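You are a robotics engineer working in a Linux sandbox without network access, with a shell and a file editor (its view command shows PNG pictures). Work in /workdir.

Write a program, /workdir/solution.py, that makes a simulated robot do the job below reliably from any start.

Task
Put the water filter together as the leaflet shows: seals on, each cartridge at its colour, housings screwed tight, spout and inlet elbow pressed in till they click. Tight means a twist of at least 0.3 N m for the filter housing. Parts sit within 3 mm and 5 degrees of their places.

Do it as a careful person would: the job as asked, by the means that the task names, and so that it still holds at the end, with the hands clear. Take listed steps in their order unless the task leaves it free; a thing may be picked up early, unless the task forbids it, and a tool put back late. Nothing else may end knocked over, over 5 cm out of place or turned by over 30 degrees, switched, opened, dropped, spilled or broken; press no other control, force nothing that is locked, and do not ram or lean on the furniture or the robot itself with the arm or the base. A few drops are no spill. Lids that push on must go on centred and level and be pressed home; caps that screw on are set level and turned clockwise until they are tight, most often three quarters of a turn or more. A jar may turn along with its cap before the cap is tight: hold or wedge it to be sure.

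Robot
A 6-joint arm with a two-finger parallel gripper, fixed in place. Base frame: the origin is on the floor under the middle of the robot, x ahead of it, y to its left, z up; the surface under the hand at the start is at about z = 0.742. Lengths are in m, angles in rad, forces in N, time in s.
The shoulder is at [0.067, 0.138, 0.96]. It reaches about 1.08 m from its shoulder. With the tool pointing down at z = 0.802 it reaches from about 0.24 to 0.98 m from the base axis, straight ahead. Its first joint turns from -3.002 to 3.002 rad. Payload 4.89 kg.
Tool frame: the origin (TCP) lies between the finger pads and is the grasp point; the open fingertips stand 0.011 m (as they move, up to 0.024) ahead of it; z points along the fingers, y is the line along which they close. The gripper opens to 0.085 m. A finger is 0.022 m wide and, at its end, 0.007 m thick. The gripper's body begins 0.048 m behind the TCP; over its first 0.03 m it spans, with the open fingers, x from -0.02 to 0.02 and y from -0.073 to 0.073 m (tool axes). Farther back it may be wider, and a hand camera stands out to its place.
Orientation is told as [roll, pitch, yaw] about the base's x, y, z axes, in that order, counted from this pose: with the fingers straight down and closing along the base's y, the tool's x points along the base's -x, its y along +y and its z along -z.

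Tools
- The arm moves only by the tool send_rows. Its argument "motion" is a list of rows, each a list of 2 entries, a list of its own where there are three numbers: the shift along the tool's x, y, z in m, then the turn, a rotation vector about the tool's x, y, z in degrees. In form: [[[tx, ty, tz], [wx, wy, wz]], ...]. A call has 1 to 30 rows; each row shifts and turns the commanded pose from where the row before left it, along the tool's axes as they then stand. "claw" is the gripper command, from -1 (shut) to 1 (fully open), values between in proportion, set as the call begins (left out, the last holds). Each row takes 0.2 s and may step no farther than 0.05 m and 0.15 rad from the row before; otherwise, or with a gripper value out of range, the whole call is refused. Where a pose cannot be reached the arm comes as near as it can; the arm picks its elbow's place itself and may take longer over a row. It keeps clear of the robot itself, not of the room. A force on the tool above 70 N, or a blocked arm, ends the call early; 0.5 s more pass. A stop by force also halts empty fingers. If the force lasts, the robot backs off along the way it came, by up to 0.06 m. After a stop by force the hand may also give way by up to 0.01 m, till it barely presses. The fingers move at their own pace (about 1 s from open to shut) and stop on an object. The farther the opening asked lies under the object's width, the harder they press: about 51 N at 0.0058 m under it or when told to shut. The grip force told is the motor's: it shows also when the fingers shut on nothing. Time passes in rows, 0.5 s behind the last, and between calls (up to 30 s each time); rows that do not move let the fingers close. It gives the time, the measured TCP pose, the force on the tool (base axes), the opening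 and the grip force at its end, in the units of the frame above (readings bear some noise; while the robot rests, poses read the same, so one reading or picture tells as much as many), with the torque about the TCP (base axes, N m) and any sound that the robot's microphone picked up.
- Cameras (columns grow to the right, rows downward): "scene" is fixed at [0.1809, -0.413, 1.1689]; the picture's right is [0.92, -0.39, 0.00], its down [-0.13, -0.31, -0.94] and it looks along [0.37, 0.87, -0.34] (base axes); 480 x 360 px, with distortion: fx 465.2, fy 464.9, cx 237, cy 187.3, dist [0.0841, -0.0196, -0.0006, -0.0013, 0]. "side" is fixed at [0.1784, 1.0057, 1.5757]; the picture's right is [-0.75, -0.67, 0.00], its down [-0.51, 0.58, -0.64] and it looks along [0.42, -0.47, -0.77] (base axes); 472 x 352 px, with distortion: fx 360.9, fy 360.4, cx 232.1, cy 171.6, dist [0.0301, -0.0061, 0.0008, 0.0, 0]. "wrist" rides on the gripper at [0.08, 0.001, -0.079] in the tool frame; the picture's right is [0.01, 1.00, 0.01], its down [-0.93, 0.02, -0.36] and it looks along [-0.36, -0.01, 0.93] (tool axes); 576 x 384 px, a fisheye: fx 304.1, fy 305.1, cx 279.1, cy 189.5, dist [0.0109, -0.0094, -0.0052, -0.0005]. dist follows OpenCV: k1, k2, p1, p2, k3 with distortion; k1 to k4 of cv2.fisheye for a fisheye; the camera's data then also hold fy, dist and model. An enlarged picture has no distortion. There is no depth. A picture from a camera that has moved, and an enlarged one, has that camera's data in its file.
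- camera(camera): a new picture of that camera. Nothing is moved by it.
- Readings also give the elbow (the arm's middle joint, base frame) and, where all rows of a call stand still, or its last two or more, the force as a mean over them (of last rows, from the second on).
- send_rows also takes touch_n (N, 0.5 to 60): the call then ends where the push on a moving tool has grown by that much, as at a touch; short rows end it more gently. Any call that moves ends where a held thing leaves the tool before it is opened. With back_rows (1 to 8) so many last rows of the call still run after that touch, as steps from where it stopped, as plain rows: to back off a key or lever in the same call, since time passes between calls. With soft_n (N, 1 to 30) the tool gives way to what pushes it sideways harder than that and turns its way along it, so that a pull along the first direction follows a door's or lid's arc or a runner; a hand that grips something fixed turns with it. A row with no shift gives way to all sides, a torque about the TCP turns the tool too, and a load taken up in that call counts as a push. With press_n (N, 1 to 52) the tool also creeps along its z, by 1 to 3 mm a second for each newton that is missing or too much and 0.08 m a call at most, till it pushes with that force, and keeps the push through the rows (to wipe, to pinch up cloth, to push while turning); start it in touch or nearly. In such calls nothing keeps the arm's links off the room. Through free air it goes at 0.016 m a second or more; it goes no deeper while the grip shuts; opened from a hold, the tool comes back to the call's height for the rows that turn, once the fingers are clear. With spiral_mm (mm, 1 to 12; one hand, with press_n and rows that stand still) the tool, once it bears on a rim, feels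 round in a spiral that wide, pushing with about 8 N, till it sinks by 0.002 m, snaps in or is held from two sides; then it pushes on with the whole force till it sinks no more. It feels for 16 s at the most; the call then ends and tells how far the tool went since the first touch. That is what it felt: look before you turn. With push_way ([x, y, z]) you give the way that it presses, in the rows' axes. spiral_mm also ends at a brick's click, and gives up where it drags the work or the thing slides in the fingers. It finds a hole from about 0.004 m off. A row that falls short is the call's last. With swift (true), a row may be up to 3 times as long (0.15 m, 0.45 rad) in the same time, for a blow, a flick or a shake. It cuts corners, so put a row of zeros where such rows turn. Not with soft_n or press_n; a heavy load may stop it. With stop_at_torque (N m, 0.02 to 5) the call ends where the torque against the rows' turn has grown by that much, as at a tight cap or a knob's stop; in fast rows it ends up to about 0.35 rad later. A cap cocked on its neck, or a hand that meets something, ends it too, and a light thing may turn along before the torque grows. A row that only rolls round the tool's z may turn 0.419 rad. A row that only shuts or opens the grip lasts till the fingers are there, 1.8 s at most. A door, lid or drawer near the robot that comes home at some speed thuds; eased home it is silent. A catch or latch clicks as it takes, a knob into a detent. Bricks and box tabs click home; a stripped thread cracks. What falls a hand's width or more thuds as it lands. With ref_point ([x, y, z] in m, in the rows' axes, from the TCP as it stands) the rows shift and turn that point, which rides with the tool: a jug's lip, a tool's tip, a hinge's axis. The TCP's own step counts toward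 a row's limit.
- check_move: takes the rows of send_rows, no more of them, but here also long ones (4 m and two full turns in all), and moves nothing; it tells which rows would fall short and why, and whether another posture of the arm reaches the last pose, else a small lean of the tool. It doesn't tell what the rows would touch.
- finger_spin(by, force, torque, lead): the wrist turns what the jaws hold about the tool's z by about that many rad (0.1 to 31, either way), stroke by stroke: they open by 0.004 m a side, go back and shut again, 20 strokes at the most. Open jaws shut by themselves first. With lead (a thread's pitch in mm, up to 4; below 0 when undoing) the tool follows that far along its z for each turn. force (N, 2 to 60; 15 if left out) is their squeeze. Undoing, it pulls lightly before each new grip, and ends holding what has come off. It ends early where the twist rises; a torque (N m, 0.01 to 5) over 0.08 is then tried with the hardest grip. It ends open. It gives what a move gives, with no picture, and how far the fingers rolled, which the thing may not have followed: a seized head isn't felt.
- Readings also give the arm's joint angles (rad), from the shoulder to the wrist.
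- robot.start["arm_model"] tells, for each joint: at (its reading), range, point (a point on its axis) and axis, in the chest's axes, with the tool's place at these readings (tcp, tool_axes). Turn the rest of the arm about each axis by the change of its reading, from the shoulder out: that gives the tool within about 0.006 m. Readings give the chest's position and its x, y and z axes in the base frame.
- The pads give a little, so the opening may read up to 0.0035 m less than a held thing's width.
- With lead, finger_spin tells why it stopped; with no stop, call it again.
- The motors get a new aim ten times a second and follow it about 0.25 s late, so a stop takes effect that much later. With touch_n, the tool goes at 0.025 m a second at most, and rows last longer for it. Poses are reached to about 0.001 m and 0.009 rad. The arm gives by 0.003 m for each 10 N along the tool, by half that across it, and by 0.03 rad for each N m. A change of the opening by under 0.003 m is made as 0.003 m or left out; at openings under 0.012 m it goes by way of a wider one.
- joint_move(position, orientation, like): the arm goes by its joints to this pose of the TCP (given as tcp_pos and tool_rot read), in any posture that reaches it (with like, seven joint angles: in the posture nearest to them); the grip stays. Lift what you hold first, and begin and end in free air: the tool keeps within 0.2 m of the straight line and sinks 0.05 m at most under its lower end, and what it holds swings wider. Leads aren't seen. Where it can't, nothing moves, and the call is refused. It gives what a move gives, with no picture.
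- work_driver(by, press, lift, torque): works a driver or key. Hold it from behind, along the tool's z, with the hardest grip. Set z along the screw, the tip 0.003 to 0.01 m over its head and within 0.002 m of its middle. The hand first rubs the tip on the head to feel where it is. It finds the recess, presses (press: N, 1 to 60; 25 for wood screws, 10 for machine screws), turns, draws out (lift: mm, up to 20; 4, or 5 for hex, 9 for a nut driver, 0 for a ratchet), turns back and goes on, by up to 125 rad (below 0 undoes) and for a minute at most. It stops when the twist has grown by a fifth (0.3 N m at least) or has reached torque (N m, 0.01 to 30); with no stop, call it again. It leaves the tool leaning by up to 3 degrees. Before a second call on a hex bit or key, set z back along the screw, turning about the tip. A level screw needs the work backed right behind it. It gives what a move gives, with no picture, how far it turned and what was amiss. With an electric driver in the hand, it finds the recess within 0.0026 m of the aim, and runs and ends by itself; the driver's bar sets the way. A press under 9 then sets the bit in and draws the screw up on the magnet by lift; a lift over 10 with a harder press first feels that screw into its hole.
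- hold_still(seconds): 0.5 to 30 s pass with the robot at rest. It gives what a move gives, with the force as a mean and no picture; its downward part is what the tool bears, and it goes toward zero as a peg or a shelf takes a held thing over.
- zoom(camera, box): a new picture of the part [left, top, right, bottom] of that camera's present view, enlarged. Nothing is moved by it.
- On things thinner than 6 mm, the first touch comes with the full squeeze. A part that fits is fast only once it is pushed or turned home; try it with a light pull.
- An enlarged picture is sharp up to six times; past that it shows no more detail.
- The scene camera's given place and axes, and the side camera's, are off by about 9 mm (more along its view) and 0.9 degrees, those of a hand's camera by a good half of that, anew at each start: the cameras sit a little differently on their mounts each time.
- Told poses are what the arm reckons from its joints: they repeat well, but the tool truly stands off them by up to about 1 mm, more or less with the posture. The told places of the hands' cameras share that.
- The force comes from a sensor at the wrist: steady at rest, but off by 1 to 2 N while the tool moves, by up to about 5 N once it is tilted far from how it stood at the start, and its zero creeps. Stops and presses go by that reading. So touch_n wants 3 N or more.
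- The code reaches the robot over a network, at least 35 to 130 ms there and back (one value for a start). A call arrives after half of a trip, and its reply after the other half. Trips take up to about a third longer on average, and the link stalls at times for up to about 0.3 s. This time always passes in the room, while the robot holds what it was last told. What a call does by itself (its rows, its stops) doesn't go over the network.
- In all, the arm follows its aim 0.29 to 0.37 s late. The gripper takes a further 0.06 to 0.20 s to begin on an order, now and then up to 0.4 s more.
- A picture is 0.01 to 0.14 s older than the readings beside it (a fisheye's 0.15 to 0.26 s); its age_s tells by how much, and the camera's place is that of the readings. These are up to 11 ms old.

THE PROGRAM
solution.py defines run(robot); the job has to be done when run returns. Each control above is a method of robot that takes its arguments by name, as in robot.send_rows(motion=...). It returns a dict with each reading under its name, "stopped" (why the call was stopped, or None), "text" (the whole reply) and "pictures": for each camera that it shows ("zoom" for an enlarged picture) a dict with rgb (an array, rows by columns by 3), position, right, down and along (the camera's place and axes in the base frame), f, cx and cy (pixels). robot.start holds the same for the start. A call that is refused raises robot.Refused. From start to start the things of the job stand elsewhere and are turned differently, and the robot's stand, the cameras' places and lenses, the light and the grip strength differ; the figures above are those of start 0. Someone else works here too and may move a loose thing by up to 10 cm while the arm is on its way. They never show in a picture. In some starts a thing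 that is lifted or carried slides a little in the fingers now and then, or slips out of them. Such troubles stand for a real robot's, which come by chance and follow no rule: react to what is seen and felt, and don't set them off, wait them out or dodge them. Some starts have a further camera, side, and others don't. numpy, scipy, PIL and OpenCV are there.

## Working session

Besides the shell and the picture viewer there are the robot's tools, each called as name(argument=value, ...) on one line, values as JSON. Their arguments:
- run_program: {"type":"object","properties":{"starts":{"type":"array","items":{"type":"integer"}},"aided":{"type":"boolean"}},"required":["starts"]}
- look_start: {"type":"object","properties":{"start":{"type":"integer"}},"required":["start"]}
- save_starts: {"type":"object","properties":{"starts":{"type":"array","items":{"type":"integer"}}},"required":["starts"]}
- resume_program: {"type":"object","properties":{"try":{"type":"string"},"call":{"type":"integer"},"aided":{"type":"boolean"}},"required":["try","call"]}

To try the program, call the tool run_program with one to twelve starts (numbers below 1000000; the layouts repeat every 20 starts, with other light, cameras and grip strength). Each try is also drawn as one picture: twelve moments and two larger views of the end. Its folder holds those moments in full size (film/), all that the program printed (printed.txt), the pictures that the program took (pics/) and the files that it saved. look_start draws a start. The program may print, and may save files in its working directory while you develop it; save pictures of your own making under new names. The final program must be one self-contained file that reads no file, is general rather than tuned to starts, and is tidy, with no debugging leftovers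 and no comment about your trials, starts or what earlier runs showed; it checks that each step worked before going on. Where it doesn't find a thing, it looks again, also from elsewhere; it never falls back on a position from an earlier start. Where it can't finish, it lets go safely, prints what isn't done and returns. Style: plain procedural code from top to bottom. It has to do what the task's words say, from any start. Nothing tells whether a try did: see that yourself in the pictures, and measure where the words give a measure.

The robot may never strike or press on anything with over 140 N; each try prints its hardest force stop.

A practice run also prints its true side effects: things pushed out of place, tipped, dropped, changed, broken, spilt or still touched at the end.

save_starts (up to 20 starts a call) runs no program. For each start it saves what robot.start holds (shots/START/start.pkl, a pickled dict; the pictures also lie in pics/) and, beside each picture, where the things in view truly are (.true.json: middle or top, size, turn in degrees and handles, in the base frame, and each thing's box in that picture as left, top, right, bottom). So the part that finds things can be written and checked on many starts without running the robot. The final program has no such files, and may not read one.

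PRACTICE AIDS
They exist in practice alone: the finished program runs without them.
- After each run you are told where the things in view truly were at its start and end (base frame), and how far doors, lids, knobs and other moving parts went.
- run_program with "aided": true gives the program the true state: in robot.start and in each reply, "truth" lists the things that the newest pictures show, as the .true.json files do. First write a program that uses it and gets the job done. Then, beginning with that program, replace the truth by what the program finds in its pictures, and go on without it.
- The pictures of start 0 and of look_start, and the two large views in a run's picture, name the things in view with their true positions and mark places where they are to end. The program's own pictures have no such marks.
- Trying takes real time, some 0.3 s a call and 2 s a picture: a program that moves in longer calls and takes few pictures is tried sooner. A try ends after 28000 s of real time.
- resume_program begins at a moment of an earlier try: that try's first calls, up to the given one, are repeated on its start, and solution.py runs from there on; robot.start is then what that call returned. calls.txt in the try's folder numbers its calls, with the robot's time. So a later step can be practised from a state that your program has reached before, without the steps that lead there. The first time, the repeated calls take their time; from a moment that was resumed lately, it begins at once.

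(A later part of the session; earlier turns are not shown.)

```bash
cd /workdir && cat src/40_find.py src/50_grasp.py
```

```text
# ---------------------------------------------------------------- knowing where everything is

SIGHT = {"seal": 0.055, "cartridge": 0.08, "housing": 0.09, "elbow": 0.06, "spout": 0.11, "holder": 0.08, "base": 0.19}
ENOUGH = {"seal": 0.8, "cartridge": 0.75, "housing": 0.62, "elbow": 0.75, "spout": 0.6, "holder": 0.5, "base": 0.6}


def name_of(thing):
    return f"{thing.colour or ''} {thing.kind}".strip()


def believe(job, thing, guess):
    """Takes a guess for a thing's place; what is on the base goes along with it."""
    thing.pose, thing.support = guess.pose, guess.support
    if thing is job.base:
        for part in job.things:
            if part.seat is not None:
                part.pose = None if thing.pose is None else thing.pose @ part.seat


def calibrate(job, views, reach):
    believe(job, job.base, fit(job, job.base, views, reach=reach, calibrate=True))
    job.table = job.base.pose[2, 3] - PLATE_HEIGHT * job.mm


def find_base(job):
    """Finds the base, and by it the kit's size, the table's height and how the camera sits."""
    for reach in (0.48, 0.8):
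        job.overview = tour(job, reach)
        tint = np.vstack([view.tint[::3, ::3].reshape(-1, 3) for view in job.overview])
        job.white = np.median(tint[tint[:, 2] > np.percentile(tint[:, 2], 97)], 0)
        for guess, views in candidates(job, job.base, job.overview, 12)[:4]:
            trials = []
            for change in [np.eye(4)] + look_alikes(job, "base"):
                trial = copy(job)
                trial.base = posed(guess, guess.pose @ change)
                for edge_reach in (12, 6):
                    calibrate(trial, views, edge_reach)
                trials.append(trial)
            best = max(trials, key=lambda trial: trial.base.support)
            if best.base.support > ENOUGH["base"] and abs(best.mm / MM - 1) < 0.15:
                job.base.pose, job.mm, job.bracket, job.table = best.base.pose, best.mm, best.bracket, best.table
                return
    raise RuntimeError("the base is nowhere to be seen")


def study_base(job):
    """Measures the base from many sides and gives the colours of its labels, from IN to OUT."""
    for _ in range(2):
        views = []
        for i in range(8):
            point = on_part(job, job.base.pose, ((-80, 80)[i % 2], 0, 0))
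            go_and_look(job, point, views, (0.22, 0.22, 0.36)[i % 3], spin=True)
            views.append(close_view(job, point, 0.11))
        trial = copy(job)
        trial.base = copy(job.base)
        for reach in (8, 1):
            calibrate(trial, views, reach)
        if trial.base.support > 0.75:
            job.base.pose, job.mm, job.bracket, job.table = trial.base.pose, trial.mm, trial.bracket, trial.table
            labels = np.array([lattice(LABEL[0] + [x + 3, 3, 0], LABEL[2] + [x - 3, -3, 0], 1.5) for x in NECK_X])
            seen = np.concatenate([sampled(view.tint, project(job, view, on_part(job, job.base.pose, labels)))
                                   for view in views], 1)
            tint = np.array([np.median(label[label.any(1)], 0) for label in seen]) - job.white
            return min(permutations(COLOURS), key=lambda colours: norm(tint - [PAINTS[c][0] for c in colours]))
        locate(job, job.base)
    raise RuntimeError("the base cannot be measured")


def standing_guesses(job, thing):
    """The poses of a fitting that stands in a holder or in its port."""
    if thing.kind not in PORT_X:
        return []
    sockets = [holder.pose @ shift(z=16 * job.mm) for holder in others(job) if holder.kind == "holder"]
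    return [posed(thing, socket @ turn("z", angle * DEG))
            for socket in sockets if socket[2, 2] > 0.9 for angle in range(0, 360, 20)]


def guesses_in(job, thing, views, tries, centre=None, reach=np.inf):
    """Polished guesses of where the views show a thing, the likeliest first."""
    found = candidates(job, thing, views, tries, centre, reach)
    standing = []
    for guess in standing_guesses(job, thing):
        if centre is None or norm((guess.pose[:3, 3] - centre)[:2]) < reach:
            best = views_of(job, guess.pose[:3, 3], views)
            standing.append((fit(job, guess, best, (1, 1, 1, 0.01, 0.01, 0.3), guess.pose), best))
    standing = sorted(standing, key=lambda entry: -entry[0].support)[:1]
    for guess, best in [entry for entry in standing if entry[0].support > ENOUGH[thing.kind] + 0.1] + found:
        if has_room(job, guess):
            guess = polished(job, guess, best)
            if has_room(job, guess):
                yield guess


def look_at(job, point, radius, count):
    """Close views of a point from several sides."""
    views = []
    for _ in range(count):
        go_and_look(job, point, views)
        views.append(close_view(job, point, radius))
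    return views


def measure(job, thing):
    """Looks closely where a thing is believed to be, and tells whether it is there."""
    for _ in range(2):
        middle, radius = middle_of(job, thing), SIGHT[thing.kind]
        views = look_at(job, middle, radius, 2 + (thing.kind in PORT_X))
        best = polished(job, fit(job, thing, views), views)
        if best.support < ENOUGH[thing.kind] + 0.1:
            best = max([best, *islice(guesses_in(job, thing, views, 4, middle, 1.3 * radius), 2)],
                       key=lambda guess: guess.support)
        if best.support < ENOUGH[thing.kind] - 0.2:
            break
        believe(job, thing, best)
        if best.support > ENOUGH[thing.kind] and norm(middle_of(job, thing) - middle) < 0.4 * radius:
            return True
    return False


def search(job, thing):
    """Goes through the places where the overview may show a thing, and tells whether it is at one of them."""
    for guess in islice(guesses_in(job, thing, job.overview, 12), 4):
        believe(job, thing, guess)
        if measure(job, thing):
            return True
    believe(job, thing, posed(thing, None))
    return False


def locate(job, thing):
    """Measures where a thing is now, going over the table again if it is not where it was."""
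    if thing.pose is not None and measure(job, thing):
        return
    believe(job, thing, posed(thing, None))
    for reach in (0.48, 0.8):
        job.overview = tour(job, reach)
        if search(job, thing):
            return
    raise RuntimeError(f"the {name_of(thing)} is nowhere to be seen")


def survey(job):
    """Finds the loose things in the overview, and looks closer at those that it shows poorly."""
    for _, alike in groupby(job.things[1:], name_of):
        alike = list(alike)
        for thing, guess in zip(alike, guesses_in(job, new_thing(alike[0].kind, alike[0].colour), job.overview,
                                                  12 if alike[0].kind == "spout" else 4 + 2 * len(alike))):
            believe(job, thing, guess)
    map_rack(job, job.overview)
    for thing in job.things[1:]:
        doubtful = thing.support < 0.6 or thing.kind in PORT_X
        if thing.pose is None or doubtful and not measure(job, thing):
            search(job, thing)


def check_neighbours(job, *ignored):
    """Takes a wide view, and looks for the loose things that it does not show where they were."""
    view = wide_view(job)
    for thing in others(job, job.base, *ignored):
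        points = on_part(job, thing.pose, SKINS[thing.kind][::10])
        in_sight = sampled(showing(job, view, thing), project(job, view, points)).mean() > 0.9
        if thing.seat is None and in_sight and fit(job, thing, [view], (2, 2, 1, 0.02, 0.02, 0.05)).support < 0.35:
            with suppress(RuntimeError):
                locate(job, thing)


# ---------------------------------------------------------------- choosing grasps

# Height above its seat (mm) at which a part is clear of the base, and at which the hand lets it go.
ENTRY = {"seal": 24, "cartridge": 22, "housing": 92, "elbow": 16, "spout": 16}
RELEASE = {"seal": 18.5, "cartridge": 5, "housing": 8, "elbow": 2, "spout": 2}


def grasps_across(job, pose, centre, closing, width, reach, tilts, cost=0.0, spare=12.0):
    """Grasps that close along an axis through a point of a part (its own axes, mm).

    The hand leans about that axis by each of the tilts, with its camera on either side. The pads'
    lowest corner comes reach below the point. Each grasp's pose is the tool's in the part's axes.
    """
    across = pose[:3, :3] @ unit(np.array(closing, float))
    if abs(across[2]) > 0.72:
        return []
    width, reach = width * job.mm, reach * job.mm
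    grasps = []
    for side in (across, -across):
        upright = shift(*on_part(job, pose, centre))
        x = unit(np.cross(side, [0, 0, -1]))
        upright[:3, :3] = np.c_[x, side, np.cross(x, side)]
        for tilt in np.array(tilts) * DEG:
            along = 5.5 * MM * np.sin(2 * tilt) if reach < 12 * MM else 0.0
            depth = (reach - (11 * MM - abs(along)) * abs(np.sin(tilt))) / np.cos(tilt)
            tool = upright @ turn("y", tilt) @ shift(along, 0, depth - fingertip(width))
            grasps.append(SimpleNamespace(pose=inv(pose) @ tool, width=width, cost=cost,
                                          opening=min(width + spare * MM, FULL_OPENING)))
    return grasps


def grasps_of(job, thing):
    """The ways to take hold of a part as it lies or stands."""
    standing = abs(thing.pose[2, 2]) > 0.8
    ways = spokes(UP, 24)[:12] if standing else [np.cross(thing.pose[2, :3], UP)]
    tilts = (0, 15, -15, 30, -30, 45, -45) if standing else (0, 20, -20, *range(30, 61, 5), *range(-60, -29, 5))
    holds = {
        "seal": [(25.5 * way + 2 * UP, way, 4.5, 2, (0, 12, -12), 0, 8.5) for way in spokes(UP, 12)],
        "cartridge": [(height * UP, way, 35.5, 14, tilts, cost) for way in ways for height, cost in ((82, 0), (62, 0.6))],
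        "housing": [(height * UP, way, 53.5, 16, tilts, cost) for way in ways
                    for height, cost in (((90, 0),) if standing else ((76, 0), (60, 0.6)))],
        "elbow": [((8.6, 0, 39), (1, 0, 0), 34.8, 7.3, tilts, cost, spare) for cost, spare in ((0, 12), (0.3, 7))]
        + [((0, 0, 41), (0, 1, 0), 17.6, 7.3, tilts, 0.2)] + [(22 * UP, way, 17.6, 6.5, tilts, 1.0) for way in ways],
        "spout": [(124 * UP, (0, 1, 0), 8.6, 12, tilts)]
        + [(height * UP, way, width, reach, tilts, cost) for way in ways for height, width, reach, cost
           in ((44, 22.4, 8, 0), (44, 22.4, 5, 0.3), (76, 8.6, 6, 0.6), (76, 8.6, 3.5, 1), (92, 8.6, 6, 1), (92, 8.6, 3.5, 1.4))],
    }[thing.kind]
    grasps = [grasp for hold in holds for grasp in grasps_across(job, thing.pose, *hold)]
    own = cKDTree(SKINS[thing.kind] * job.mm)
    hands = {opening: hand_balls(job, opening) for opening in {grasp.opening for grasp in grasps}}
    return [grasp for grasp in grasps
            if np.all(own.query(apply(grasp.pose, hands[grasp.opening][:, :3]))[0] > hands[grasp.opening][:, 3])]


def awkwardness(job, tree, pose, grasp, lift):
    """What it costs to come to a part in this pose, shut the fingers and lift it, or the reverse; inf if it can't be done."""
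    tool = pose @ grasp.pose
    gap = line_clearance(job, tree, above(tool, lift), tool, hand_balls(job, grasp.width), 0.006, 3)
    if gap > -0.002:
        gap = min(gap, line_clearance(job, tree, tool @ shift(z=-0.05), tool, hand_balls(job, grasp.opening), 0.006))
    if gap <= -0.002:
        return np.inf
    return 2 * tilt_of(tool @ FINGERS_DOWN) ** 2 + 2 * max(1 - gap / 0.008, 0) ** 2


def top_grasps(job, fitting):
    """Grasps from straight above on a fitting that stands in its port, its arm or neck between the fingers."""
    centre, width, reach = {"elbow": (42, 17.6, 5), "spout": (124, 8.6, 11)}[fitting.kind]
    return grasps_across(job, fitting.pose, centre * UP, (0, 1, 0), width, reach, (0,), spare=16)


def turning_grasp(job, tree, fitting, goal):
    """The grasp by which a fitting can be turned in its port to the goal, or None."""
    options = []
    for grasp in top_grasps(job, fitting):
        start, end = fitting.pose @ grasp.pose, goal @ grasp.pose
        if line_clearance(job, tree, start, end, hand_balls(job, grasp.opening), steps=8) > 0.001:
            roll = joints_for(job.arm, start)[5], joints_for(job.arm, end)[5]
            if abs(roll[0] - roll[1]) < np.pi:
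                options.append((abs(roll[0]) + abs(roll[1]), grasp))
    return min(options, key=lambda option: option[0])[1] if options else None


def goals_for(job, tree, thing, seat):
    """The poses in which a part may be let go over its seat, with their costs. A fitting may be turned afterwards."""
    goal = above(job.base.pose @ seat, RELEASE[thing.kind] * job.mm)
    if thing.kind not in PORT_X:
        return [(0.0, goal @ turn("z", angle * DEG)) for angle in range(0, 360, 15)]
    angles = range(-60, 61, 10) if thing.kind == "elbow" else range(-45, 171, 15)
    goals = [(0.2 * abs(angle * DEG), goal @ turn("z", angle * DEG)) for angle in angles]
    return [(cost, pose) for cost, pose in goals if turning_grasp(job, tree, posed(thing, pose), goal)]


def best_move(job, tree, thing, goals, lift):
    """The cheapest way to take a part to one of the goals, as (cost, grasp, goal); the cost is inf if there is none."""
    best = (np.inf, None, None)
    pairs = [(grasp.cost + 0.3 * job.random.random() * job.mishaps, grasp) for grasp in grasps_of(job, thing)]
    pairs = [(cost + goal_cost + 0.03 * norm(rotation_vector(inv(thing.pose) @ goal)), grasp, goal)
             for cost, grasp in pairs for goal_cost, goal in goals]
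    leans = [2 * sum(tilt_of(pose @ grasp.pose @ FINGERS_DOWN) ** 2 for pose in (thing.pose, goal))
             + 0.3 * ((goal @ grasp.pose)[2, 0] > 0.3) for _, grasp, goal in pairs]
    taking = {}
    for lean, (cost, grasp, goal) in sorted(zip(leans, pairs), key=lambda entry: entry[0] + entry[1][0]):
        if cost + lean > min(best[0], 8):
            break
        if id(grasp) not in taking:
            taking[id(grasp)] = awkwardness(job, tree, thing.pose, grasp, 0.04)
        cost += taking[id(grasp)] + 0.3 * ((goal @ grasp.pose)[2, 0] > 0.3)
        if cost < best[0]:
            best = min(best, (cost + awkwardness(job, tree, goal, grasp, lift), grasp, goal), key=lambda move: move[0])
    return best


def move_to_seat(job, thing, seat):
    tree = obstacles(job, thing)
    return best_move(job, tree, thing, goals_for(job, tree, thing, seat), (ENTRY[thing.kind] + 10) * job.mm)


def free_spots(job, tree, thing):
    """Open places on the table, the roomiest and nearest first."""
    spots = GROUND[::8, ::8][within(job.table_edges, GROUND[::8, ::8], 0.1)]
    spots = spots[abs(norm(spots - job.arm.shoulder[:2], axis=1) - 0.57) < 0.17]
    room = np.minimum(cKDTree(tree.data[::7, :2]).query(spots)[0], 0.16)
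    order = np.argsort(0.05 * norm(spots - thing.pose[:2, 3], axis=1) - room)
    return spots[order][room[order] > 0.7 * SIGHT[thing.kind]]


def move_aside(job, thing, seat=None):
    """A move that lays a part on an open place, turned so that it can go from there to the seat, if one is given."""
    tree = obstacles(job, thing)
    rests = [settled(job, thing)] + [turn("x", np.pi / 2), turn("x", -np.pi / 2)] * (thing.kind != "seal")
    for spot in free_spots(job, tree, thing)[:30:10]:
        goals = []
        for rest in rests[thing.kind in PORT_X:]:
            for angle in range(0, 360, 30):
                pose = turn("z", angle * DEG) @ rest
                pose = shift(*(spot - on_part(job, pose, MIDDLES[thing.kind])[:2]), job.table - lowest(job, thing.kind, pose)) @ pose
                goals.append((0.0 if seat is None else move_to_seat(job, posed(thing, pose), seat)[0], pose))
        least = min(cost for cost, _ in goals)
        move = best_move(job, tree, thing, [(cost - least, pose) for cost, pose in goals if cost < np.inf], 0.04)
        if move[0] < np.inf:
            return move
    raise RuntimeError(f"the hand cannot get at the {name_of(thing)}")
```

```bash
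cd /workdir && cat src/36_search.py; cat dev/lib.py dev/sub.py dev/pv.py dev/det.py; ls; ls tries 2>/dev/null | tail
```

```text
# ---------------------------------------------------------------- finding a part by its colours

# Redness, blueness and brightness counted from white, and how far each may stray.
PAINTS = {
    "white": ((0.0, -0.01, -0.1), (0.05, 0.06, 0.26)), "blue": ((-0.55, 0.57, -0.9), (0.22, 0.16, 0.45)),
    "black": ((0.0, 0.04, -1.6), (0.08, 0.08, 0.3)), "red": ((0.7, -0.28, -0.9), (0.22, 0.16, 0.4)),
    "wood": ((0.2, -0.34, -0.55), (0.08, 0.1, 0.4)), "pale blue": ((-0.17, 0.1, -0.3), (0.06, 0.07, 0.17)),
    "grey": ((-0.03, -0.05, -0.7), (0.08, 0.12, 0.4)),
}


def beads(path, radius, *paints):
    """Places along a path where a part of this radius shows one of these paints."""
    path = np.array(path, float)
    return SimpleNamespace(points=(path[1:] + path[:-1]) / 2, ways=unit(np.diff(path, axis=0)),
                           radius=radius, paints=paints)


def upward(low, high, count):
    return np.linspace(low * UP, high * UP, count + 1)


def looks_of(thing):
    """What to look for; the search starts where the first entry's paint is seen."""
    chrome, clear = ("glassy", "grey", "white", "black"), ("glassy", "grey", "white", "pale blue")
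    return {
        "seal": [beads(26.2 * spokes(UP, 12)[np.arange(13) % 12] + 2 * UP, 2, "red")],
        "cartridge": [beads(upward(8, 88, 6), 18, thing.colour), beads(upward(0, 96, 9), 18, thing.colour, "grey")],
        "housing": [beads(upward(0, 104, 9), 26, *clear), beads(upward(1, 17, 3), 27, "pale blue")],
        "holder": [beads([(x, 0, 12) for x in np.linspace(-40, 40, 6)], 42, "wood"),
                   beads([(0, y, 12) for y in np.linspace(-44, 44, 6)], 38, "wood")],
        "elbow": [beads(upward(17, 49, 4), 8.8, "white"), beads(upward(1, 15, 2), 5, "white", "grey"),
                  beads([(12, 0, 40), (20, 0, 40)], 7.4, "white", "grey"), beads([(24, 0, 40), (26, 0, 40)], 5.9, "blue")],
        "spout": [beads(upward(17, 52, 4), 11, *chrome), beads(upward(2, 14, 1), 5, *chrome),
                  beads(upward(60, 117, 4), 4.4, *chrome), beads(TUBE[1:5], 4.4, *chrome), beads(TUBE[4:], 4.4, *chrome)],
        "base": [beads([(x, 0, -8) for x in np.linspace(-170, 170, 9)], 58, "white")]
        + [beads(upward(6, 18, 1) + [x, 0, 0], 10, "blue") for x in PORT_X.values()]
        + [beads([(x, -41, 0) for x in np.linspace(-120, 120, 10)], 8, "blue", "black")],
    }[thing.kind]


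def painted(job, view, *paints):
    """How likely each pixel is to show one of the paints."""
    if view.odds is None:
        strays = {name: (view.tint - np.float32(job.white + middle)) / np.float32(spread)
                  for name, (middle, spread) in PAINTS.items()}
        strays["table"] = (view.off_table - np.float32([0, 0, -0.03])) / np.float32([0.026, 0.024, 0.07])
        view.odds = {name: (1 + np.einsum("ijk,ijk->ij", stray, stray) / 8) ** -6 for name, stray in strays.items()}
        edges = np.hypot(cv2.Sobel(view.rgb, -1, 1, 0), cv2.Sobel(view.rgb, -1, 0, 1)).mean(2) > 8 * view.grain
        gap = 0.018 * view.focal[0]
        glassy = ndimage.distance_transform_edt(ndimage.distance_transform_edt(~edges) < gap) > gap + 2.5
        view.odds["glassy"] = 10 * view.odds["table"] * glassy + 0.002      # the table, seen through or mirrored
        view.odds["table"] *= 10 * ~glassy
        total = sum(view.odds.values())
        wood, table = (ndimage.maximum_filter(view.odds[name] > 0.7 * total, 7) for name in ("wood", "table"))
        view.odds = {name: odds / total * (name in ("wood", "table", "red", "blue") or ~(wood & table))
                     for name, odds in view.odds.items()}                   # where the two meet they blend to grey
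    return sum(view.odds[name] for name in paints)


def likeness(job, looks, poses, views):
    """For each pose, how much more of a part's paints the views show inside its outline than beside it."""
    total = 0
    for look in looks:
        ends = np.stack([look.points, look.points + look.ways]) * job.mm
        ends = np.einsum("pij,ebj->epbi", poses[:, :3, :3], ends) + poses[:, None, :3, 3]
        offsets = np.array([-0.6, 0, 0.6, -1.1, 1.1]) * look.radius + [0, 0, 0, -4, 4]
        contrast, weight = 0, 0.5
        for view in views:
            local = apply(inv(eye_of(job, view)), ends).astype(np.float32)
            place, ahead = pixels(view, local)
            across = unit(ahead - place)[..., ::-1] * [1, -1] * view.focal * job.mm / norm(local[0], axis=2)[..., None]
            paint, seen = np.moveaxis(sampled(view.sought[look.paints], place + offsets[:, None, None, None] * across), -1, 0)
            contrast += seen.min(0) * (paint[:3].mean(0) - 0.6 * paint[3:].max(0) - 0.4 * paint[3:].mean(0))
            weight += seen.min(0)
        total += np.sqrt(np.maximum((contrast / weight).mean(1), 0) + 0.02)
    return (total / len(looks)) ** 2 - 0.02


def stirred(poses, pivot, distance, angle, random):
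    """The poses, each shifted and turned about a point of the part at random; half of them stay as level as they are."""
    size = random.random((len(poses), 1)) + 0.2
    level = random.random((len(poses), 1)) < 0.5
    rotations = Rotation.from_rotvec(random.normal(size=(len(poses), 3)) * angle * size * (1 - level * [1, 1, 0]))
    result = poses.copy()
    result[:, :3, :3] = rotations.as_matrix() @ poses[:, :3, :3]
    result[:, :3, 3] += ((poses - result)[:, :3, :3] @ pivot
                         + random.normal(size=(len(poses), 3)) * distance * size * (1 - level * UP))
    return result


def climb(job, poses, pivot, first, last, rate):
    """Lets many poses climb towards a better rating, dropping the worse ones as it goes.

    first and last tell how many poses a round keeps and how far it shifts and turns them.
    rate gives back the poses, which it may amend, and their ratings.
    """
    scores = np.full(len(poses), -np.inf)
    for keep, distance, angle in np.geomspace(first, last, 13):
        young = np.repeat(poses, max(300 // len(poses), 5), 0)
        young, fitness = rate(stirred(young, pivot, distance, angle, job.random))
        best = fitness.reshape(len(poses), -1).argmax(1) + np.arange(0, len(young), len(young) // len(poses))
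        poses = np.where((fitness[best] > scores)[:, None, None], young[best], poses)
        scores = np.maximum(fitness[best], scores)
        order = np.argsort(-scores)[:round(keep)]
        poses, scores = poses[order], scores[order]
    return scores, poses


def likeliest_poses(job, thing, spot, views):
    """The poses round a spot in which a part best matches the paints in the views, with their likeness."""
    looks = looks_of(thing)
    sideways = [turn("x", np.pi / 2), turn("x", -np.pi / 2)] * 2
    rests = [np.eye(4)] + {"base": [], "seal": [], "holder": [turn("x", np.pi)],
                           "housing": sideways + [turn("x", np.pi)]}.get(thing.kind, sideways)
    pivot, size = looks[0].points.mean(0) * job.mm, 0.004 + 0.08 * np.ptp(looks[0].points) * MM

    def rate(poses):
        chance = job.random.random((3, len(poses), 1))
        if thing.kind in BOXES:
            poses[:, :3, 2] = np.sign(poses[:, :3, 2] * UP)
            poses[:, :3, 0] = unit(poses[:, :3, 0] * (1 - UP))
            poses[:, :3, 1] = np.cross(poses[:, :3, 2], poses[:, :3, 0])
        else:
            poses[:, :3, :3] @= Rotation.from_rotvec(2 * np.pi * chance[0] * (chance[1] < 0.15) * UP).as_matrix()
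        gap = lowest(job, thing.kind, poses) - job.table
        drop = np.where((chance[2, :, 0] < 0.25) | (thing.kind in BOXES), gap, np.minimum(gap, 0))
        poses[:, 2, 3] -= drop
        aslant = abs(poses[:, 2, 2]) * norm(poses[:, 2, :2], axis=1)
        return poses, likeness(job, looks, poses, views) - 0.8 * (gap - drop) - 0.2 * aslant

    seeds = np.array([turn("z", 2 * np.pi * i / 300) @ rests[i % len(rests)] for i in range(300)])
    seeds[:, :3, 3] = spot - seeds[:, :3, :3] @ pivot
    return zip(*climb(job, seeds, pivot, (100, size, 0.1 if thing.kind in BOXES else 0.25), (2, 0.0015, 0.03), rate))


def along_edges(job, thing, views):
    """The pose within a centimetre or so of a thing's in which its outline runs along the most edges."""
    sights = []
    for view in views:
        across, down = (cv2.Sobel(view.rgb, -1, *order) / (8 * view.grain) for order in ((1, 0), (0, 1)))
        grain = np.stack([across ** 2, across * down, down ** 2], -1).mean(2)
        grain *= (showing(job, view, thing) / (4 + grain[..., 0] + grain[..., 2]))[..., None]
        edges, eye = seen_outline(job, thing, view)
        place, ahead = (project(job, view, on_part(job, thing.pose, edges[:, :3] + way)) for way in (0, edges[:, 3:6]))
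        x, y = unit(ahead - place).T
        sights.append((view, edges[:, :3] * job.mm, np.c_[y * y - 0.25, -2 * x * y, x * x - 0.25],
                       cv2.GaussianBlur(grain, (0, 0), 0.6 * view.focal[0] / norm(eye))))

    def rate(poses):
        total = 0
        for view, points, weights, image in sights:
            local = inv(eye_of(job, view)) @ poses
            places = pixels(view, points @ local[:, :3, :3].transpose(0, 2, 1) + local[:, None, :3, 3])
            total += (sampled(image, places) * weights).sum((1, 2))
        return poses, total

    pivot = MIDDLES[thing.kind] * job.mm
    return climb(job, np.array([thing.pose] * 100), pivot, (100, 0.005, 0.08), (2, 0.0005, 0.01), rate)[1][0]


def views_of(job, point, views):
    """The five views that have a point nearest to the middle of what the fingers leave free."""
    return sorted(views, key=lambda view: norm(project(job, view, point) - view.centre + [0, 40]))[:5]


def candidates(job, thing, views, tries, centre=None, reach=np.inf):
    """Where a thing may lie and the views that show it there, the likeliest first. What other things explain is left out."""
    looks = looks_of(thing)
    known = [other for other in others(job, thing) if other.kind not in (*BOXES, "seal")]
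    for view in views:
        shown = unhidden(job, view, known, margin=4) * over_table(job, view)
        view.sought = {look.paints: np.float32(np.dstack([painted(job, view, *look.paints), shown])) for look in looks}
    size = max(looks[0].radius, 0.25 * np.ptp(looks[0].points)) * 0.7 * MM / CELL
    heights = np.array([0.01, 0.025, 0.045, 0.075])
    layers = np.array([average(from_above(job, views, [view.sought[looks[0].paints].prod(2) for view in views], height))
                       for height in heights]) ** 2
    layers = np.array([cv2.GaussianBlur(layer, (0, 0), size) - 1.4 * cv2.GaussianBlur(layer, (0, 0), 2.5 * size)
                       for layer in layers])
    layer, row, column = np.nonzero((layers == ndimage.maximum_filter(layers, (3, 7, 7))) & (layers > 0.01))
    spots = np.c_[GROUND[row, column], job.table + heights[layer]][np.argsort(-layers[layer, row, column])]
    spots = spots[within(job.table_edges, spots, 0.02) & (centre is None or norm(spots - centre, axis=1) < reach)]
    found = []
    for spot in spots[~taken(job, thing, spots, 6)][:tries]:
        best = views_of(job, spot, views)
        found += [(score, pose, best) for score, pose in likeliest_poses(job, thing, spot, best)]
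    guesses = []
    for score, pose, best in sorted(found, key=lambda entry: -entry[0])[:tries]:
        guess = fit(job, posed(thing, pose), best)
        guesses.append((score * guess.support, guess, best))
    return [(guess, best) for _, guess, best in sorted(guesses, key=lambda entry: -entry[0])]


def taken(job, thing, points, margin=0.0):
    """Which points lie in the leaflet, or in or within margin (mm) of another thing than this."""
    result = cKDTree(job.leaflet).query(points)[0] < 0.009
    for other in others(job, thing):
        twin = other.kind == thing.kind
        if twin or "seal" not in (other.kind, thing.kind):
            growth = -2 if other.kind == "holder" and not twin else margin
            result |= inside(other.kind, apply(inv(other.pose), points) / job.mm, growth, solid=True)
    return result


def has_room(job, guess):
    core = np.vstack([look.points for look in looks_of(guess)])
    return taken(job, guess, on_part(job, guess.pose, core), 3).mean() < 0.2


def settled(job, thing):
    """The nearest pose in which a part stands or lies flat on the table."""
    axis = thing.pose[:3, 2]
    rest = unit(axis * (UP if abs(axis[2]) > 0.7 else 1 - UP))
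    middle = shift(*middle_of(job, thing))
    pose = middle @ twist(unit(np.cross(axis, rest)) * np.arccos(min(axis @ rest, 1))) @ inv(middle) @ thing.pose
    return above(pose, job.table - lowest(job, thing.kind, pose))


def look_alikes(job, kind):
    """Changes of a part's pose that leave much of its outline where it is."""
    length = 2 * MIDDLES[kind][2] * job.mm
    slides = [shift(z=distance * MM) for distance in (0, 7, -7, 14, -14, 21, -21, -28)]
    flips = [shift(z=length) @ turn("x", np.pi) @ slide for slide in slides[:3]]
    rolls = [turn("z", angle * DEG) for angle in (8, -8, 20, -20, 45, -45, 90, -90, 135, -135, 180)]
    return {"cartridge": slides, "housing": slides + flips, "elbow": slides[:5] + rolls[2:],
            "spout": slides + rolls[:6], "seal": slides[:3], "holder": rolls[:5] + flips[:1],
            "base": rolls[:2] + rolls[-1:] + [shift(x * job.mm) for x in (15, -15, 30, -30, 85, -85)]}[kind]


def polished(job, guess, views):
    """Fits a guess again and again, from poses that look much like it, while that meets more edges."""
    best = guess
    for _ in range(4):
        seed = best
        starts = [seed.pose @ change for change in look_alikes(job, guess.kind)]
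        for start in [along_edges(job, seed, views), settled(job, seed)] + starts:
            if best.support > 0.88:
                break
            trial = fit(job, posed(seed, start), views, reach=4)
            if trial.support > best.support and lowest(job, trial.kind, trial.pose) > job.table - 4 * MM:
                best = trial
        if best.support < seed.support + 0.02:
            break
    return best


import glob,sys,pickle,time
sys.path.insert(0,'dev')
from util import *
exec(compile(''.join(open(f).read() for f in sorted(glob.glob('src/*.py'))),'/tmp/all.py','exec'))
open('/tmp/all.py','w').write(''.join(open(f).read() for f in sorted(glob.glob('src/*.py'))))
def blank(st):
    job=SimpleNamespace(arm=arm_geometry(st),mm=MM,table=.742,things=[],rack=np.zeros((1,3)),walls=np.zeros((0,3)),load=None,clicked=False,mishaps=0,hold=None,grasp=None,bracket=np.eye(4),table_tint=None,overview=[],leaflet=np.zeros((1,3)),random=np.random.default_rng(0))
    note(job,st); job.camera=inv(job.tool)@camera_pose(st['pictures']['wrist']); job.lens=view_from(job,st['pictures']['wrist']); return job
def dataset(s):
    D=pickle.load(open(glob.glob(f'runs/0[12][09]_start{s}/data.pkl')[-1],'rb')); job=blank(D['start'])
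    def mk(raw): note(job,{'text':'',**raw[1]}); return view_from(job,raw[0])
    D['mk']=mk; return job,D
def calibrated(s):
    job,D=dataset(s); V=[D['mk'](r) for r in D['survey']]; f=f'/tmp/cal{s}.pkl'
    B=[t for t in D['truth'] if t['name']=='filter base'][0]
    base=posed(new_thing('base'),shift(*B['centre'][:2],.778)@turn('z',B['yaw']*DEG)); job.things=[base]; job.base=base
    if not os.path.exists(f):
        C=[D['mk'](r) for r in D['base']]
        for W,reach in ((V,12),(C,8),(C,1)): base.pose,sup=fit(job,base,W,(30,30,30,0,0,.2),reach=reach,calibrate=True)
        pickle.dump((base.pose,job.mm,job.bracket),open(f,'wb'))
    base.pose,job.mm,job.bracket=pickle.load(open(f,'rb')); job.table=base.pose[2,3]-36*job.mm; job.overview=V
    T=np.vstack([v.tint[::3,::3].reshape(-1,3) for v in V]); job.white=np.median(T[T[:,2]>np.percentile(T[:,2],97)],0)
    return job,D,V
def drawn(job,v,g,z=1,pad=25,col=(255,0,255)):
    u=project(job,v,on_part(job,g.pose,outline(g.kind,apply(inv(g.pose),eye_of(job,v)[:3,3])/job.mm,g.pose[2,:3])[:,:3]))
    im=cv2.resize(v.rgb.astype(np.uint8),None,fx=z,fy=z); dots(im,u*z+(z-1)/2,col,.8)
    u=project(job,v,on_part(job,g.pose,CORNERS[g.kind])); h=int((np.ptp(u,axis=0).max()+2*pad)*z); return cv2.getRectSubPix(im,(h,h),tuple((u.min(0)+u.max(0))*z/2))
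def replay(run,n=None):
    """job state saved at or before call n of a run, and a function view(n)"""
    d=glob.glob(f'runs/{run}*')[0]; F=sorted(glob.glob(d+'/state_*.pkl')); f=[f for f in F if n is None or int(f.split('_')[-2])<=n][-1]
    job=SimpleNamespace(**pickle.load(open(f,'rb'))); R={r[0]:r for r in pickle.load(open(d+'/views.pkl','rb'))}; job.overview=[]
    def view(k):
        _,pic,rd,tr=R[k]; j=copy(job); note(j,{'text':'',**rd}); v=view_from(j,{**pic,'rgb':cv2.imdecode(pic['rgb'],1)}); v.truth=tr; v.n=k; return v
    job.lens=view(min(R)); view.all=sorted(R); view.after=lambda n,c:[view(k) for k in view.all if k>n and view.all.index(k)<[i for i,q in enumerate(view.all) if q>n][0]+c]
    return job,view
def sub(f,*pairs):
    s=open(f).read()
    for a,b in pairs:
        assert a in s,(f,a)
        s=s.replace(a,b)
    open(f,'w').write(s)
def redef(f,name,text):
    import re
    s=open(f).read(); a=s.index('def '+name+'('); m=re.search(r'\n\n\n',s[a:]); b=a+m.end() if m else len(s)
    open(f,'w').write(s[:a]+(text.strip('\n')+'\n\n\n' if text.strip() else '')+s[b:])
import sys,pickle,glob; sys.path.insert(0,'dev')
from util import *
ims=[];L=[]
for a in sys.argv[3:]:
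    run,ns=a.split(':'); R=pickle.load(open(glob.glob(f'runs/{run}*')[0]+'/views.pkl','rb'))
    for n in ns.split(','):
        lo,hi=(list(map(int,n.split('-')))*2)[:2]
        for r in R:
            if lo<=r[0]<=hi: ims.append(cv2.imdecode(r[1]['rgb'],1)); L.append(f'{run[-4:]} c{r[0]}')
sheet(ims,int(sys.argv[1]),int(sys.argv[2]),labels=L)
exec(open('dev/lib.py').read())
NAME={'seal':'housing seal','housing':'filter housing','spout':'filter spout','elbow':'inlet elbow','base':'filter base'}
measure=lambda job,thing:True
search=lambda job,thing:True
for s in map(int,sys.argv[1:]):
    job,D=dataset(s); V=[D['mk'](r) for r in D['survey']]; t0=time.time()
    def tour(job,reach): map_walls(job,V); return V
    job.base=new_thing('base'); job.things=[job.base]+[new_thing(k) for k in ['holder']*2+['seal']*3]+[new_thing('cartridge',c) for c in COLOURS[::-1]]+[new_thing(k) for k in ['elbow']+['housing']*3+['spout']]
    try: find_base(job)
    except RuntimeError as e: print(s,e); continue
    p0=job.base.pose; line=f'{s} base {job.base.support:.2f} {time.time()-t0:.0f}s'; map_leaflet(job,V)
    C=iter([D['mk'](r) for r in D['base']]); go_and_look=lambda *a,**k:0; close_view=lambda *a:next(C)
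    line+=' '+''.join(c[2] for c in study_base(job))+' moved %.0f'%(1000*norm((p0-job.base.pose)[:3,3]))
    survey(job)
    for th in job.things[1:]:
        T=[t for t in D['truth'] if t['name']==NAME.get(th.kind,f'{th.colour} filter cartridge') or th.kind=='holder' and t['name'] in('elbow holder','spout holder')]
        line+=' | %s '%th.kind[:3]+('NONE' if th.pose is None else '%.2f/%.0f'%(th.support,min([norm(middle_of(job,th)-t['centre'])*1000 for t in T]+[999])))
    R=[t for t in D['truth'] if t['name']=='seal holder'][0]
    print(line.replace(' 0.',' .'),'rack %.0f'%(1000*norm(job.rack.mean(0)-R['centre'])),'%.0fs'%(time.time()-t0),flush=True)
dev
pics
runs
shots
show.py
solution.py
src
start0
```

View /workdir/start0/pics/000_side.png

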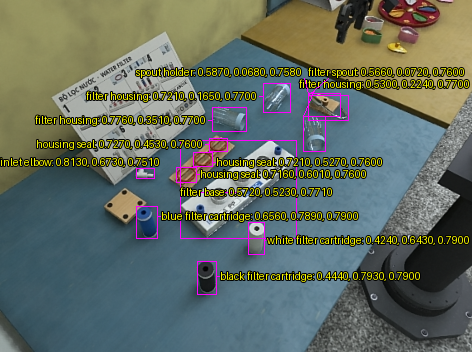

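```bash
cd /workdir && ls runs | tail -12; cut -c1-170 runs/020_start100/printed.txt | head -120; cat dev/exp_seal.py
```

```text
019_start44
019_start45
019_start46
019_start47
019_start48
019_start49
020_start100
020_start101
021_start100
021_start101
021_start102
021_start104
  32 c26 tour 0.48 9
  87 c51 base (571.3 522.5 778.5) t0 mm 0.997 ('white', 'blue', 'black') err[-0.7 -0.5  0.5]
 130 c60 measure elbow True 0.94 (785.6 671.1 751.3) t90 moved 4.3 err[-0.6  0.1 -0.4]
 140 c66 measure housing True 0.85 (730.5 112.5 770.0) t90 moved 2.5 err[-1.1 -0.5 -0.2]
 153 c75 measure spout True 0.73 (640.1 86.0 774.9) t99 moved 3.3 err[ 0.8  0.3 -1.3]
 153 c75 survey [('bas', 0.0), ('hol', 0.74), ('hol', 0.63), ('sea', 0.77), ('sea', 0.77), ('sea', 0.74), ('car', 0.81), ('car', 0.9), ('car', 0.94), ('elb', 0.94), ('hou
 153 c75 == seal real 159
 166 c81 measure seal True 0.96 (726.5 452.5 758.1) t0 moved 3.0 err[-0.5 -0.5 -0.2]
 166 c82 take seal w 4 cost 0.0 tilt 12 awk 1.1
 188 c89   taken dz 1.9 open 4.9
 193 c92   in hand [-1.2  3.3  4.9] [-10.9  -1.8  -0.7] 0.80 err[-3.4 -1.2 -0.9] lean 12
 193 c93   base check True 0.82 [-0.3  0.4  0. ]
 199 c97   seated (-0.2 0.0 18.8) t0 [-0.1, -0.7, 0.1]
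 230 c115   seal (0.5 -0.6 0.2) t1 0.85
 230 c115 == seal real 232
 237 c121 measure seal True 0.99 (721.3 526.1 758.4) t0 moved 3.0 err[-0.8  0.1  0.1]
 237 c122 take seal w 4 cost 0.0 tilt 12 awk 1.0
 264 c135   taken dz 2.0 open 3.5
 268 c138   in hand [0. 0. 0.] [-0.  0. -0.] 0.47 err[-3.9  8.7  6. ] lean 12
 268 c139   base check True 0.96 [-0.1  0.2  0. ]
 273 c142   seated (0.6 0.7 21.2) t0 [0.0, -0.5, 1.4]
Mishap with the seal: the seal does not lie flat round its neck
 301 c159 withdraw (705.4 446.5 959.4) t175 0.0499 [0.9, 0.2, 0.7]
 312 c167 measure base True 0.90 (571.5 522.6 778.3) t0 moved 0.3 err[-0.5 -0.4  0.3]
 319 c173 measure seal False 0.99 (571.3 522.5 779.0) t0 moved 0.0 err[ -8.7 -83.5  -0.3]
 322 c176    ! ['heard: thud'] 
 355 c199 tour 0.48 9
 376 c211 measure seal False 0.61 (675.9 595.8 805.7) t16 moved 75.5 err[-33.7  -4.4  47.4]
 398 c223 measure seal False 0.72 (676.0 615.6 801.2) t9 moved 78.9 err[-33.7  15.7  42.9]
 408 c229 measure seal False 0.23 (601.0 418.3 796.0) t34 moved 0.0 err[-29.6  -2.5  28.5]
 421 c235 measure seal False 0.59 (618.6 412.8 772.5) t91 moved 0.0 err[-13.1  -7.1   3.5]
 463 c264 tour 0.8 10
 476 c270 measure seal False 0.46 (613.4 441.0 754.2) t5 moved 0.0 err[-16.7  20.8 -13.1]
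 487 c276 measure seal False 0.35 (725.8 554.2 747.9) t20 moved 0.0 err[ 15.7 -46.4 -10.5]
 497 c282 measure seal False 0.23 (674.9 573.3 738.1) t11 moved 0.0 err[-35.3 -27.  -20.2]
 507 c288 measure seal False 0.21 (674.1 571.0 740.5) t16 moved 0.0 err[-36.2 -29.3 -17.8]
Mishap with the seal: the seal is nowhere to be seen
 507 c288 withdraw (576.8 600.0 985.6) t156 0.0499 [1.2, 0.7, 0.2]
 519 c296 measure base True 0.88 (571.4 522.5 778.0) t0 moved 0.3 err[-0.6 -0.5  0. ]
 555 c322 tour 0.48 9
 568 c328 measure seal False 0.42 (610.8 435.9 752.6) t22 moved 0.0 err[-19.2  15.2 -14.8]
 578 c334 measure seal False 0.30 (701.0 551.8 748.3) t16 moved 0.0 err[ -9.1 -48.7 -10. ]
 588 c340 measure seal False 0.30 (701.5 552.2 746.9) t15 moved 0.0 err[ -8.6 -48.2 -11.4]
 599 c346 measure seal False 0.43 (595.3 411.9 755.8) t15 moved 0.0 err[-35.1  -8.1 -11.5]
 639 c375 tour 0.8 10
 651 c381 measure seal False 0.48 (614.7 441.1 750.8) t6 moved 0.0 err[-15.5  21.1 -16.5]
 663 c387 measure seal False 0.47 (614.3 441.8 752.8) t6 moved 0.0 err[-15.8  21.6 -14.5]
 673 c393 measure seal False 0.43 (609.1 428.6 753.2) t22 moved 0.0 err[-20.7   8.  -14.2]
 684 c399 measure seal False 0.35 (722.3 551.2 753.0) t9 moved 0.0 err[ 12.1 -49.1  -5.2]
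Mishap with the seal: the seal is nowhere to be seen
 684 c399 withdraw (627.9 567.4 983.1) t155 0.0499 [1.3, 0.9, 0.6]
 698 c407 measure base True 0.89 (571.3 522.5 778.3) t0 moved 0.3 err[-0.7 -0.5  0.3]
 739 c433 tour 0.48 9
 752 c439 measure seal False 0.47 (611.0 433.6 751.7) t5 moved 0.0 err[-19.1  13.6 -15.6]
 762 c445 measure seal False 0.46 (611.4 435.0 753.0) t7 moved 0.0 err[-18.5  15.2 -14.3]
 773 c451 measure seal False 0.23 (654.6 593.4 756.0) t26 moved 0.0 err[-55.9  -7.2  -2.4]
 783 c457 measure seal False 0.30 (700.5 551.4 749.8) t14 moved 0.0 err[ -9.6 -49.   -8.5]
 823 c486 tour 0.8 10
 835 c492 measure seal False 0.31 (701.5 553.4 744.0) t17 moved 0.0 err[ -8.4 -47.  -14.3]
 848 c498 measure seal False 0.29 (700.2 552.0 748.9) t11 moved 0.0 err[ -9.9 -48.3  -9.4]
 857 c504 measure seal False 0.31 (701.7 553.8 743.3) t18 moved 0.0 err[ -8.2 -46.7 -15. ]
 866 c510 measure seal False 0.20 (674.7 580.2 732.9) t9 moved 0.0 err[-35.1 -20.  -25.4]
Mishap with the seal: the seal is nowhere to be seen
 866 c510 withdraw (546.4 679.2 953.1) t144 0.0499 [1.1, 1.2, -0.4]
 878 c518 measure base True 0.86 (571.3 522.5 778.4) t0 moved 0.1 err[-0.7 -0.5  0.4]
 918 c544 tour 0.48 9
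 930 c550 measure seal False 0.37 (609.9 430.4 736.4) t15 moved 0.0 err[-20.5  10.5 -30.9]
 940 c556 measure seal False 0.33 (612.0 431.4 740.0) t28 moved 0.0 err[-18.8  11.2 -27.5]
 952 c562 measure seal False 0.35 (695.2 551.1 754.2) t11 moved 0.0 err[-14.7 -49.2  -4.1]
 962 c568 measure seal False 0.34 (698.6 550.7 750.8) t16 moved 0.0 err[-11.9 -49.3  -7.5]
1002 c597 tour 0.8 10
1016 c603 measure seal False 0.32 (700.4 551.1 749.9) t14 moved 0.0 err[ -9.7 -49.3  -8.4]
1026 c609 measure seal False 0.33 (700.7 551.4 749.0) t16 moved 0.0 err[ -9.4 -49.   -9.3]
1038 c615 measure seal False 0.34 (604.3 418.5 787.7) t65 moved 0.0 err[-26.9  -2.5  19.4]
1050 c621 measure seal False 0.56 (617.7 414.8 772.1) t88 moved 0.0 err[-14.   -5.    3.2]
Mishap with the seal: the seal is nowhere to be seen
1050 c621 withdraw (613.0 485.6 989.6) t158 0.0499 [0.7, 0.0, 0.1]
1063 c629 measure base True 0.87 (571.3 522.4 778.3) t0 moved 0.2 err[-0.7 -0.6  0.3]
Stopped: the seal could not be fitted. Not done: seal, seal, cartridge, cartridge, cartridge, housing, housing, housing, elbow, spout.
1063 c629 withdraw (644.7 408.2 954.8) t144 0.0499 [0.6, -0.3, 0.7]
1068 c631 real 952 cpu 261
def run(robot):
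    job=begin(robot); T=robot.start['truth']; S=[t for t in T if t['name']=='housing seal']
    c=np.mean([t['centre'] for t in S],0); job.table=c[2]-.018
    travel(job,shift(*(c+[0,0,.16]))@turn('z',heading(c))@FINGERS_DOWN)
    def seals(): pause(job); return [t for t in robot.camera(camera='wrist')['truth'] if t['name']=='housing seal']
    S=seals(); P=[np.array(t['centre']) for t in S]; row=heading(P[0]-P[1]); k=S[0]['size'][0]/.055; z0=P[0][2]
    for i,(az,ask,dep) in enumerate([(0,5,4),(90,5,4),(0,3.5,4),(90,3.5,4),(0,2,4),(90,2,4),(90,5,2),(90,3.5,2),(45,4.3,4)]):
        p=P[i%len(P)]; a=row+az*DEG
        if np.cos(a-heading(p))>0: a+=np.pi
        G=shift(p[0],p[1],z0)@turn('z',a)@shift(.0258*k,0,.0245-dep*MM)@turn('z',np.pi/2)@FINGERS_DOWN
        G=min((G,G@turn('z',np.pi)),key=lambda G:abs(wrapped(heading(-G[:3,0])-heading(p))))
        try:
            travel(job,above(G,.03),.013); settle(job,above(G,.01)); t=touch(job,G,3.5,.001)
            if t: slide(job,above(job.tool,.0005))
            G=job.tool; o=set_fingers(job,ask*MM); f=job.reading['finger_force']; slide(job,above(G,.03),.01); slide(job,above(G,.03)@shift(.04),.04); slide(job,above(G,.03),.04)
            h=min(seals(),key=lambda t:norm(t['centre']-p)); o2=job.reading['opening']
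            settle(job,above(G,.002)); set_fingers(job,.013); slide(job,above(G,.06)); e=min(seals(),key=lambda t:norm(t['centre']-p)); P[i%len(P)]=np.array(e['centre'])
            print(az,ask,'tip %.1f'%(1000*(G[2,3]-.0245-z0)),int(t),'open %.1f %.1f F%.0f'%(o*1000,o2*1000,f),'up %.0f'%(1000*(h['centre'][2]-z0)),'tilt',h.get('tilt'),'back',np.round(1000*(e['centre']-p)))
        except RuntimeError as e: print(e)
```

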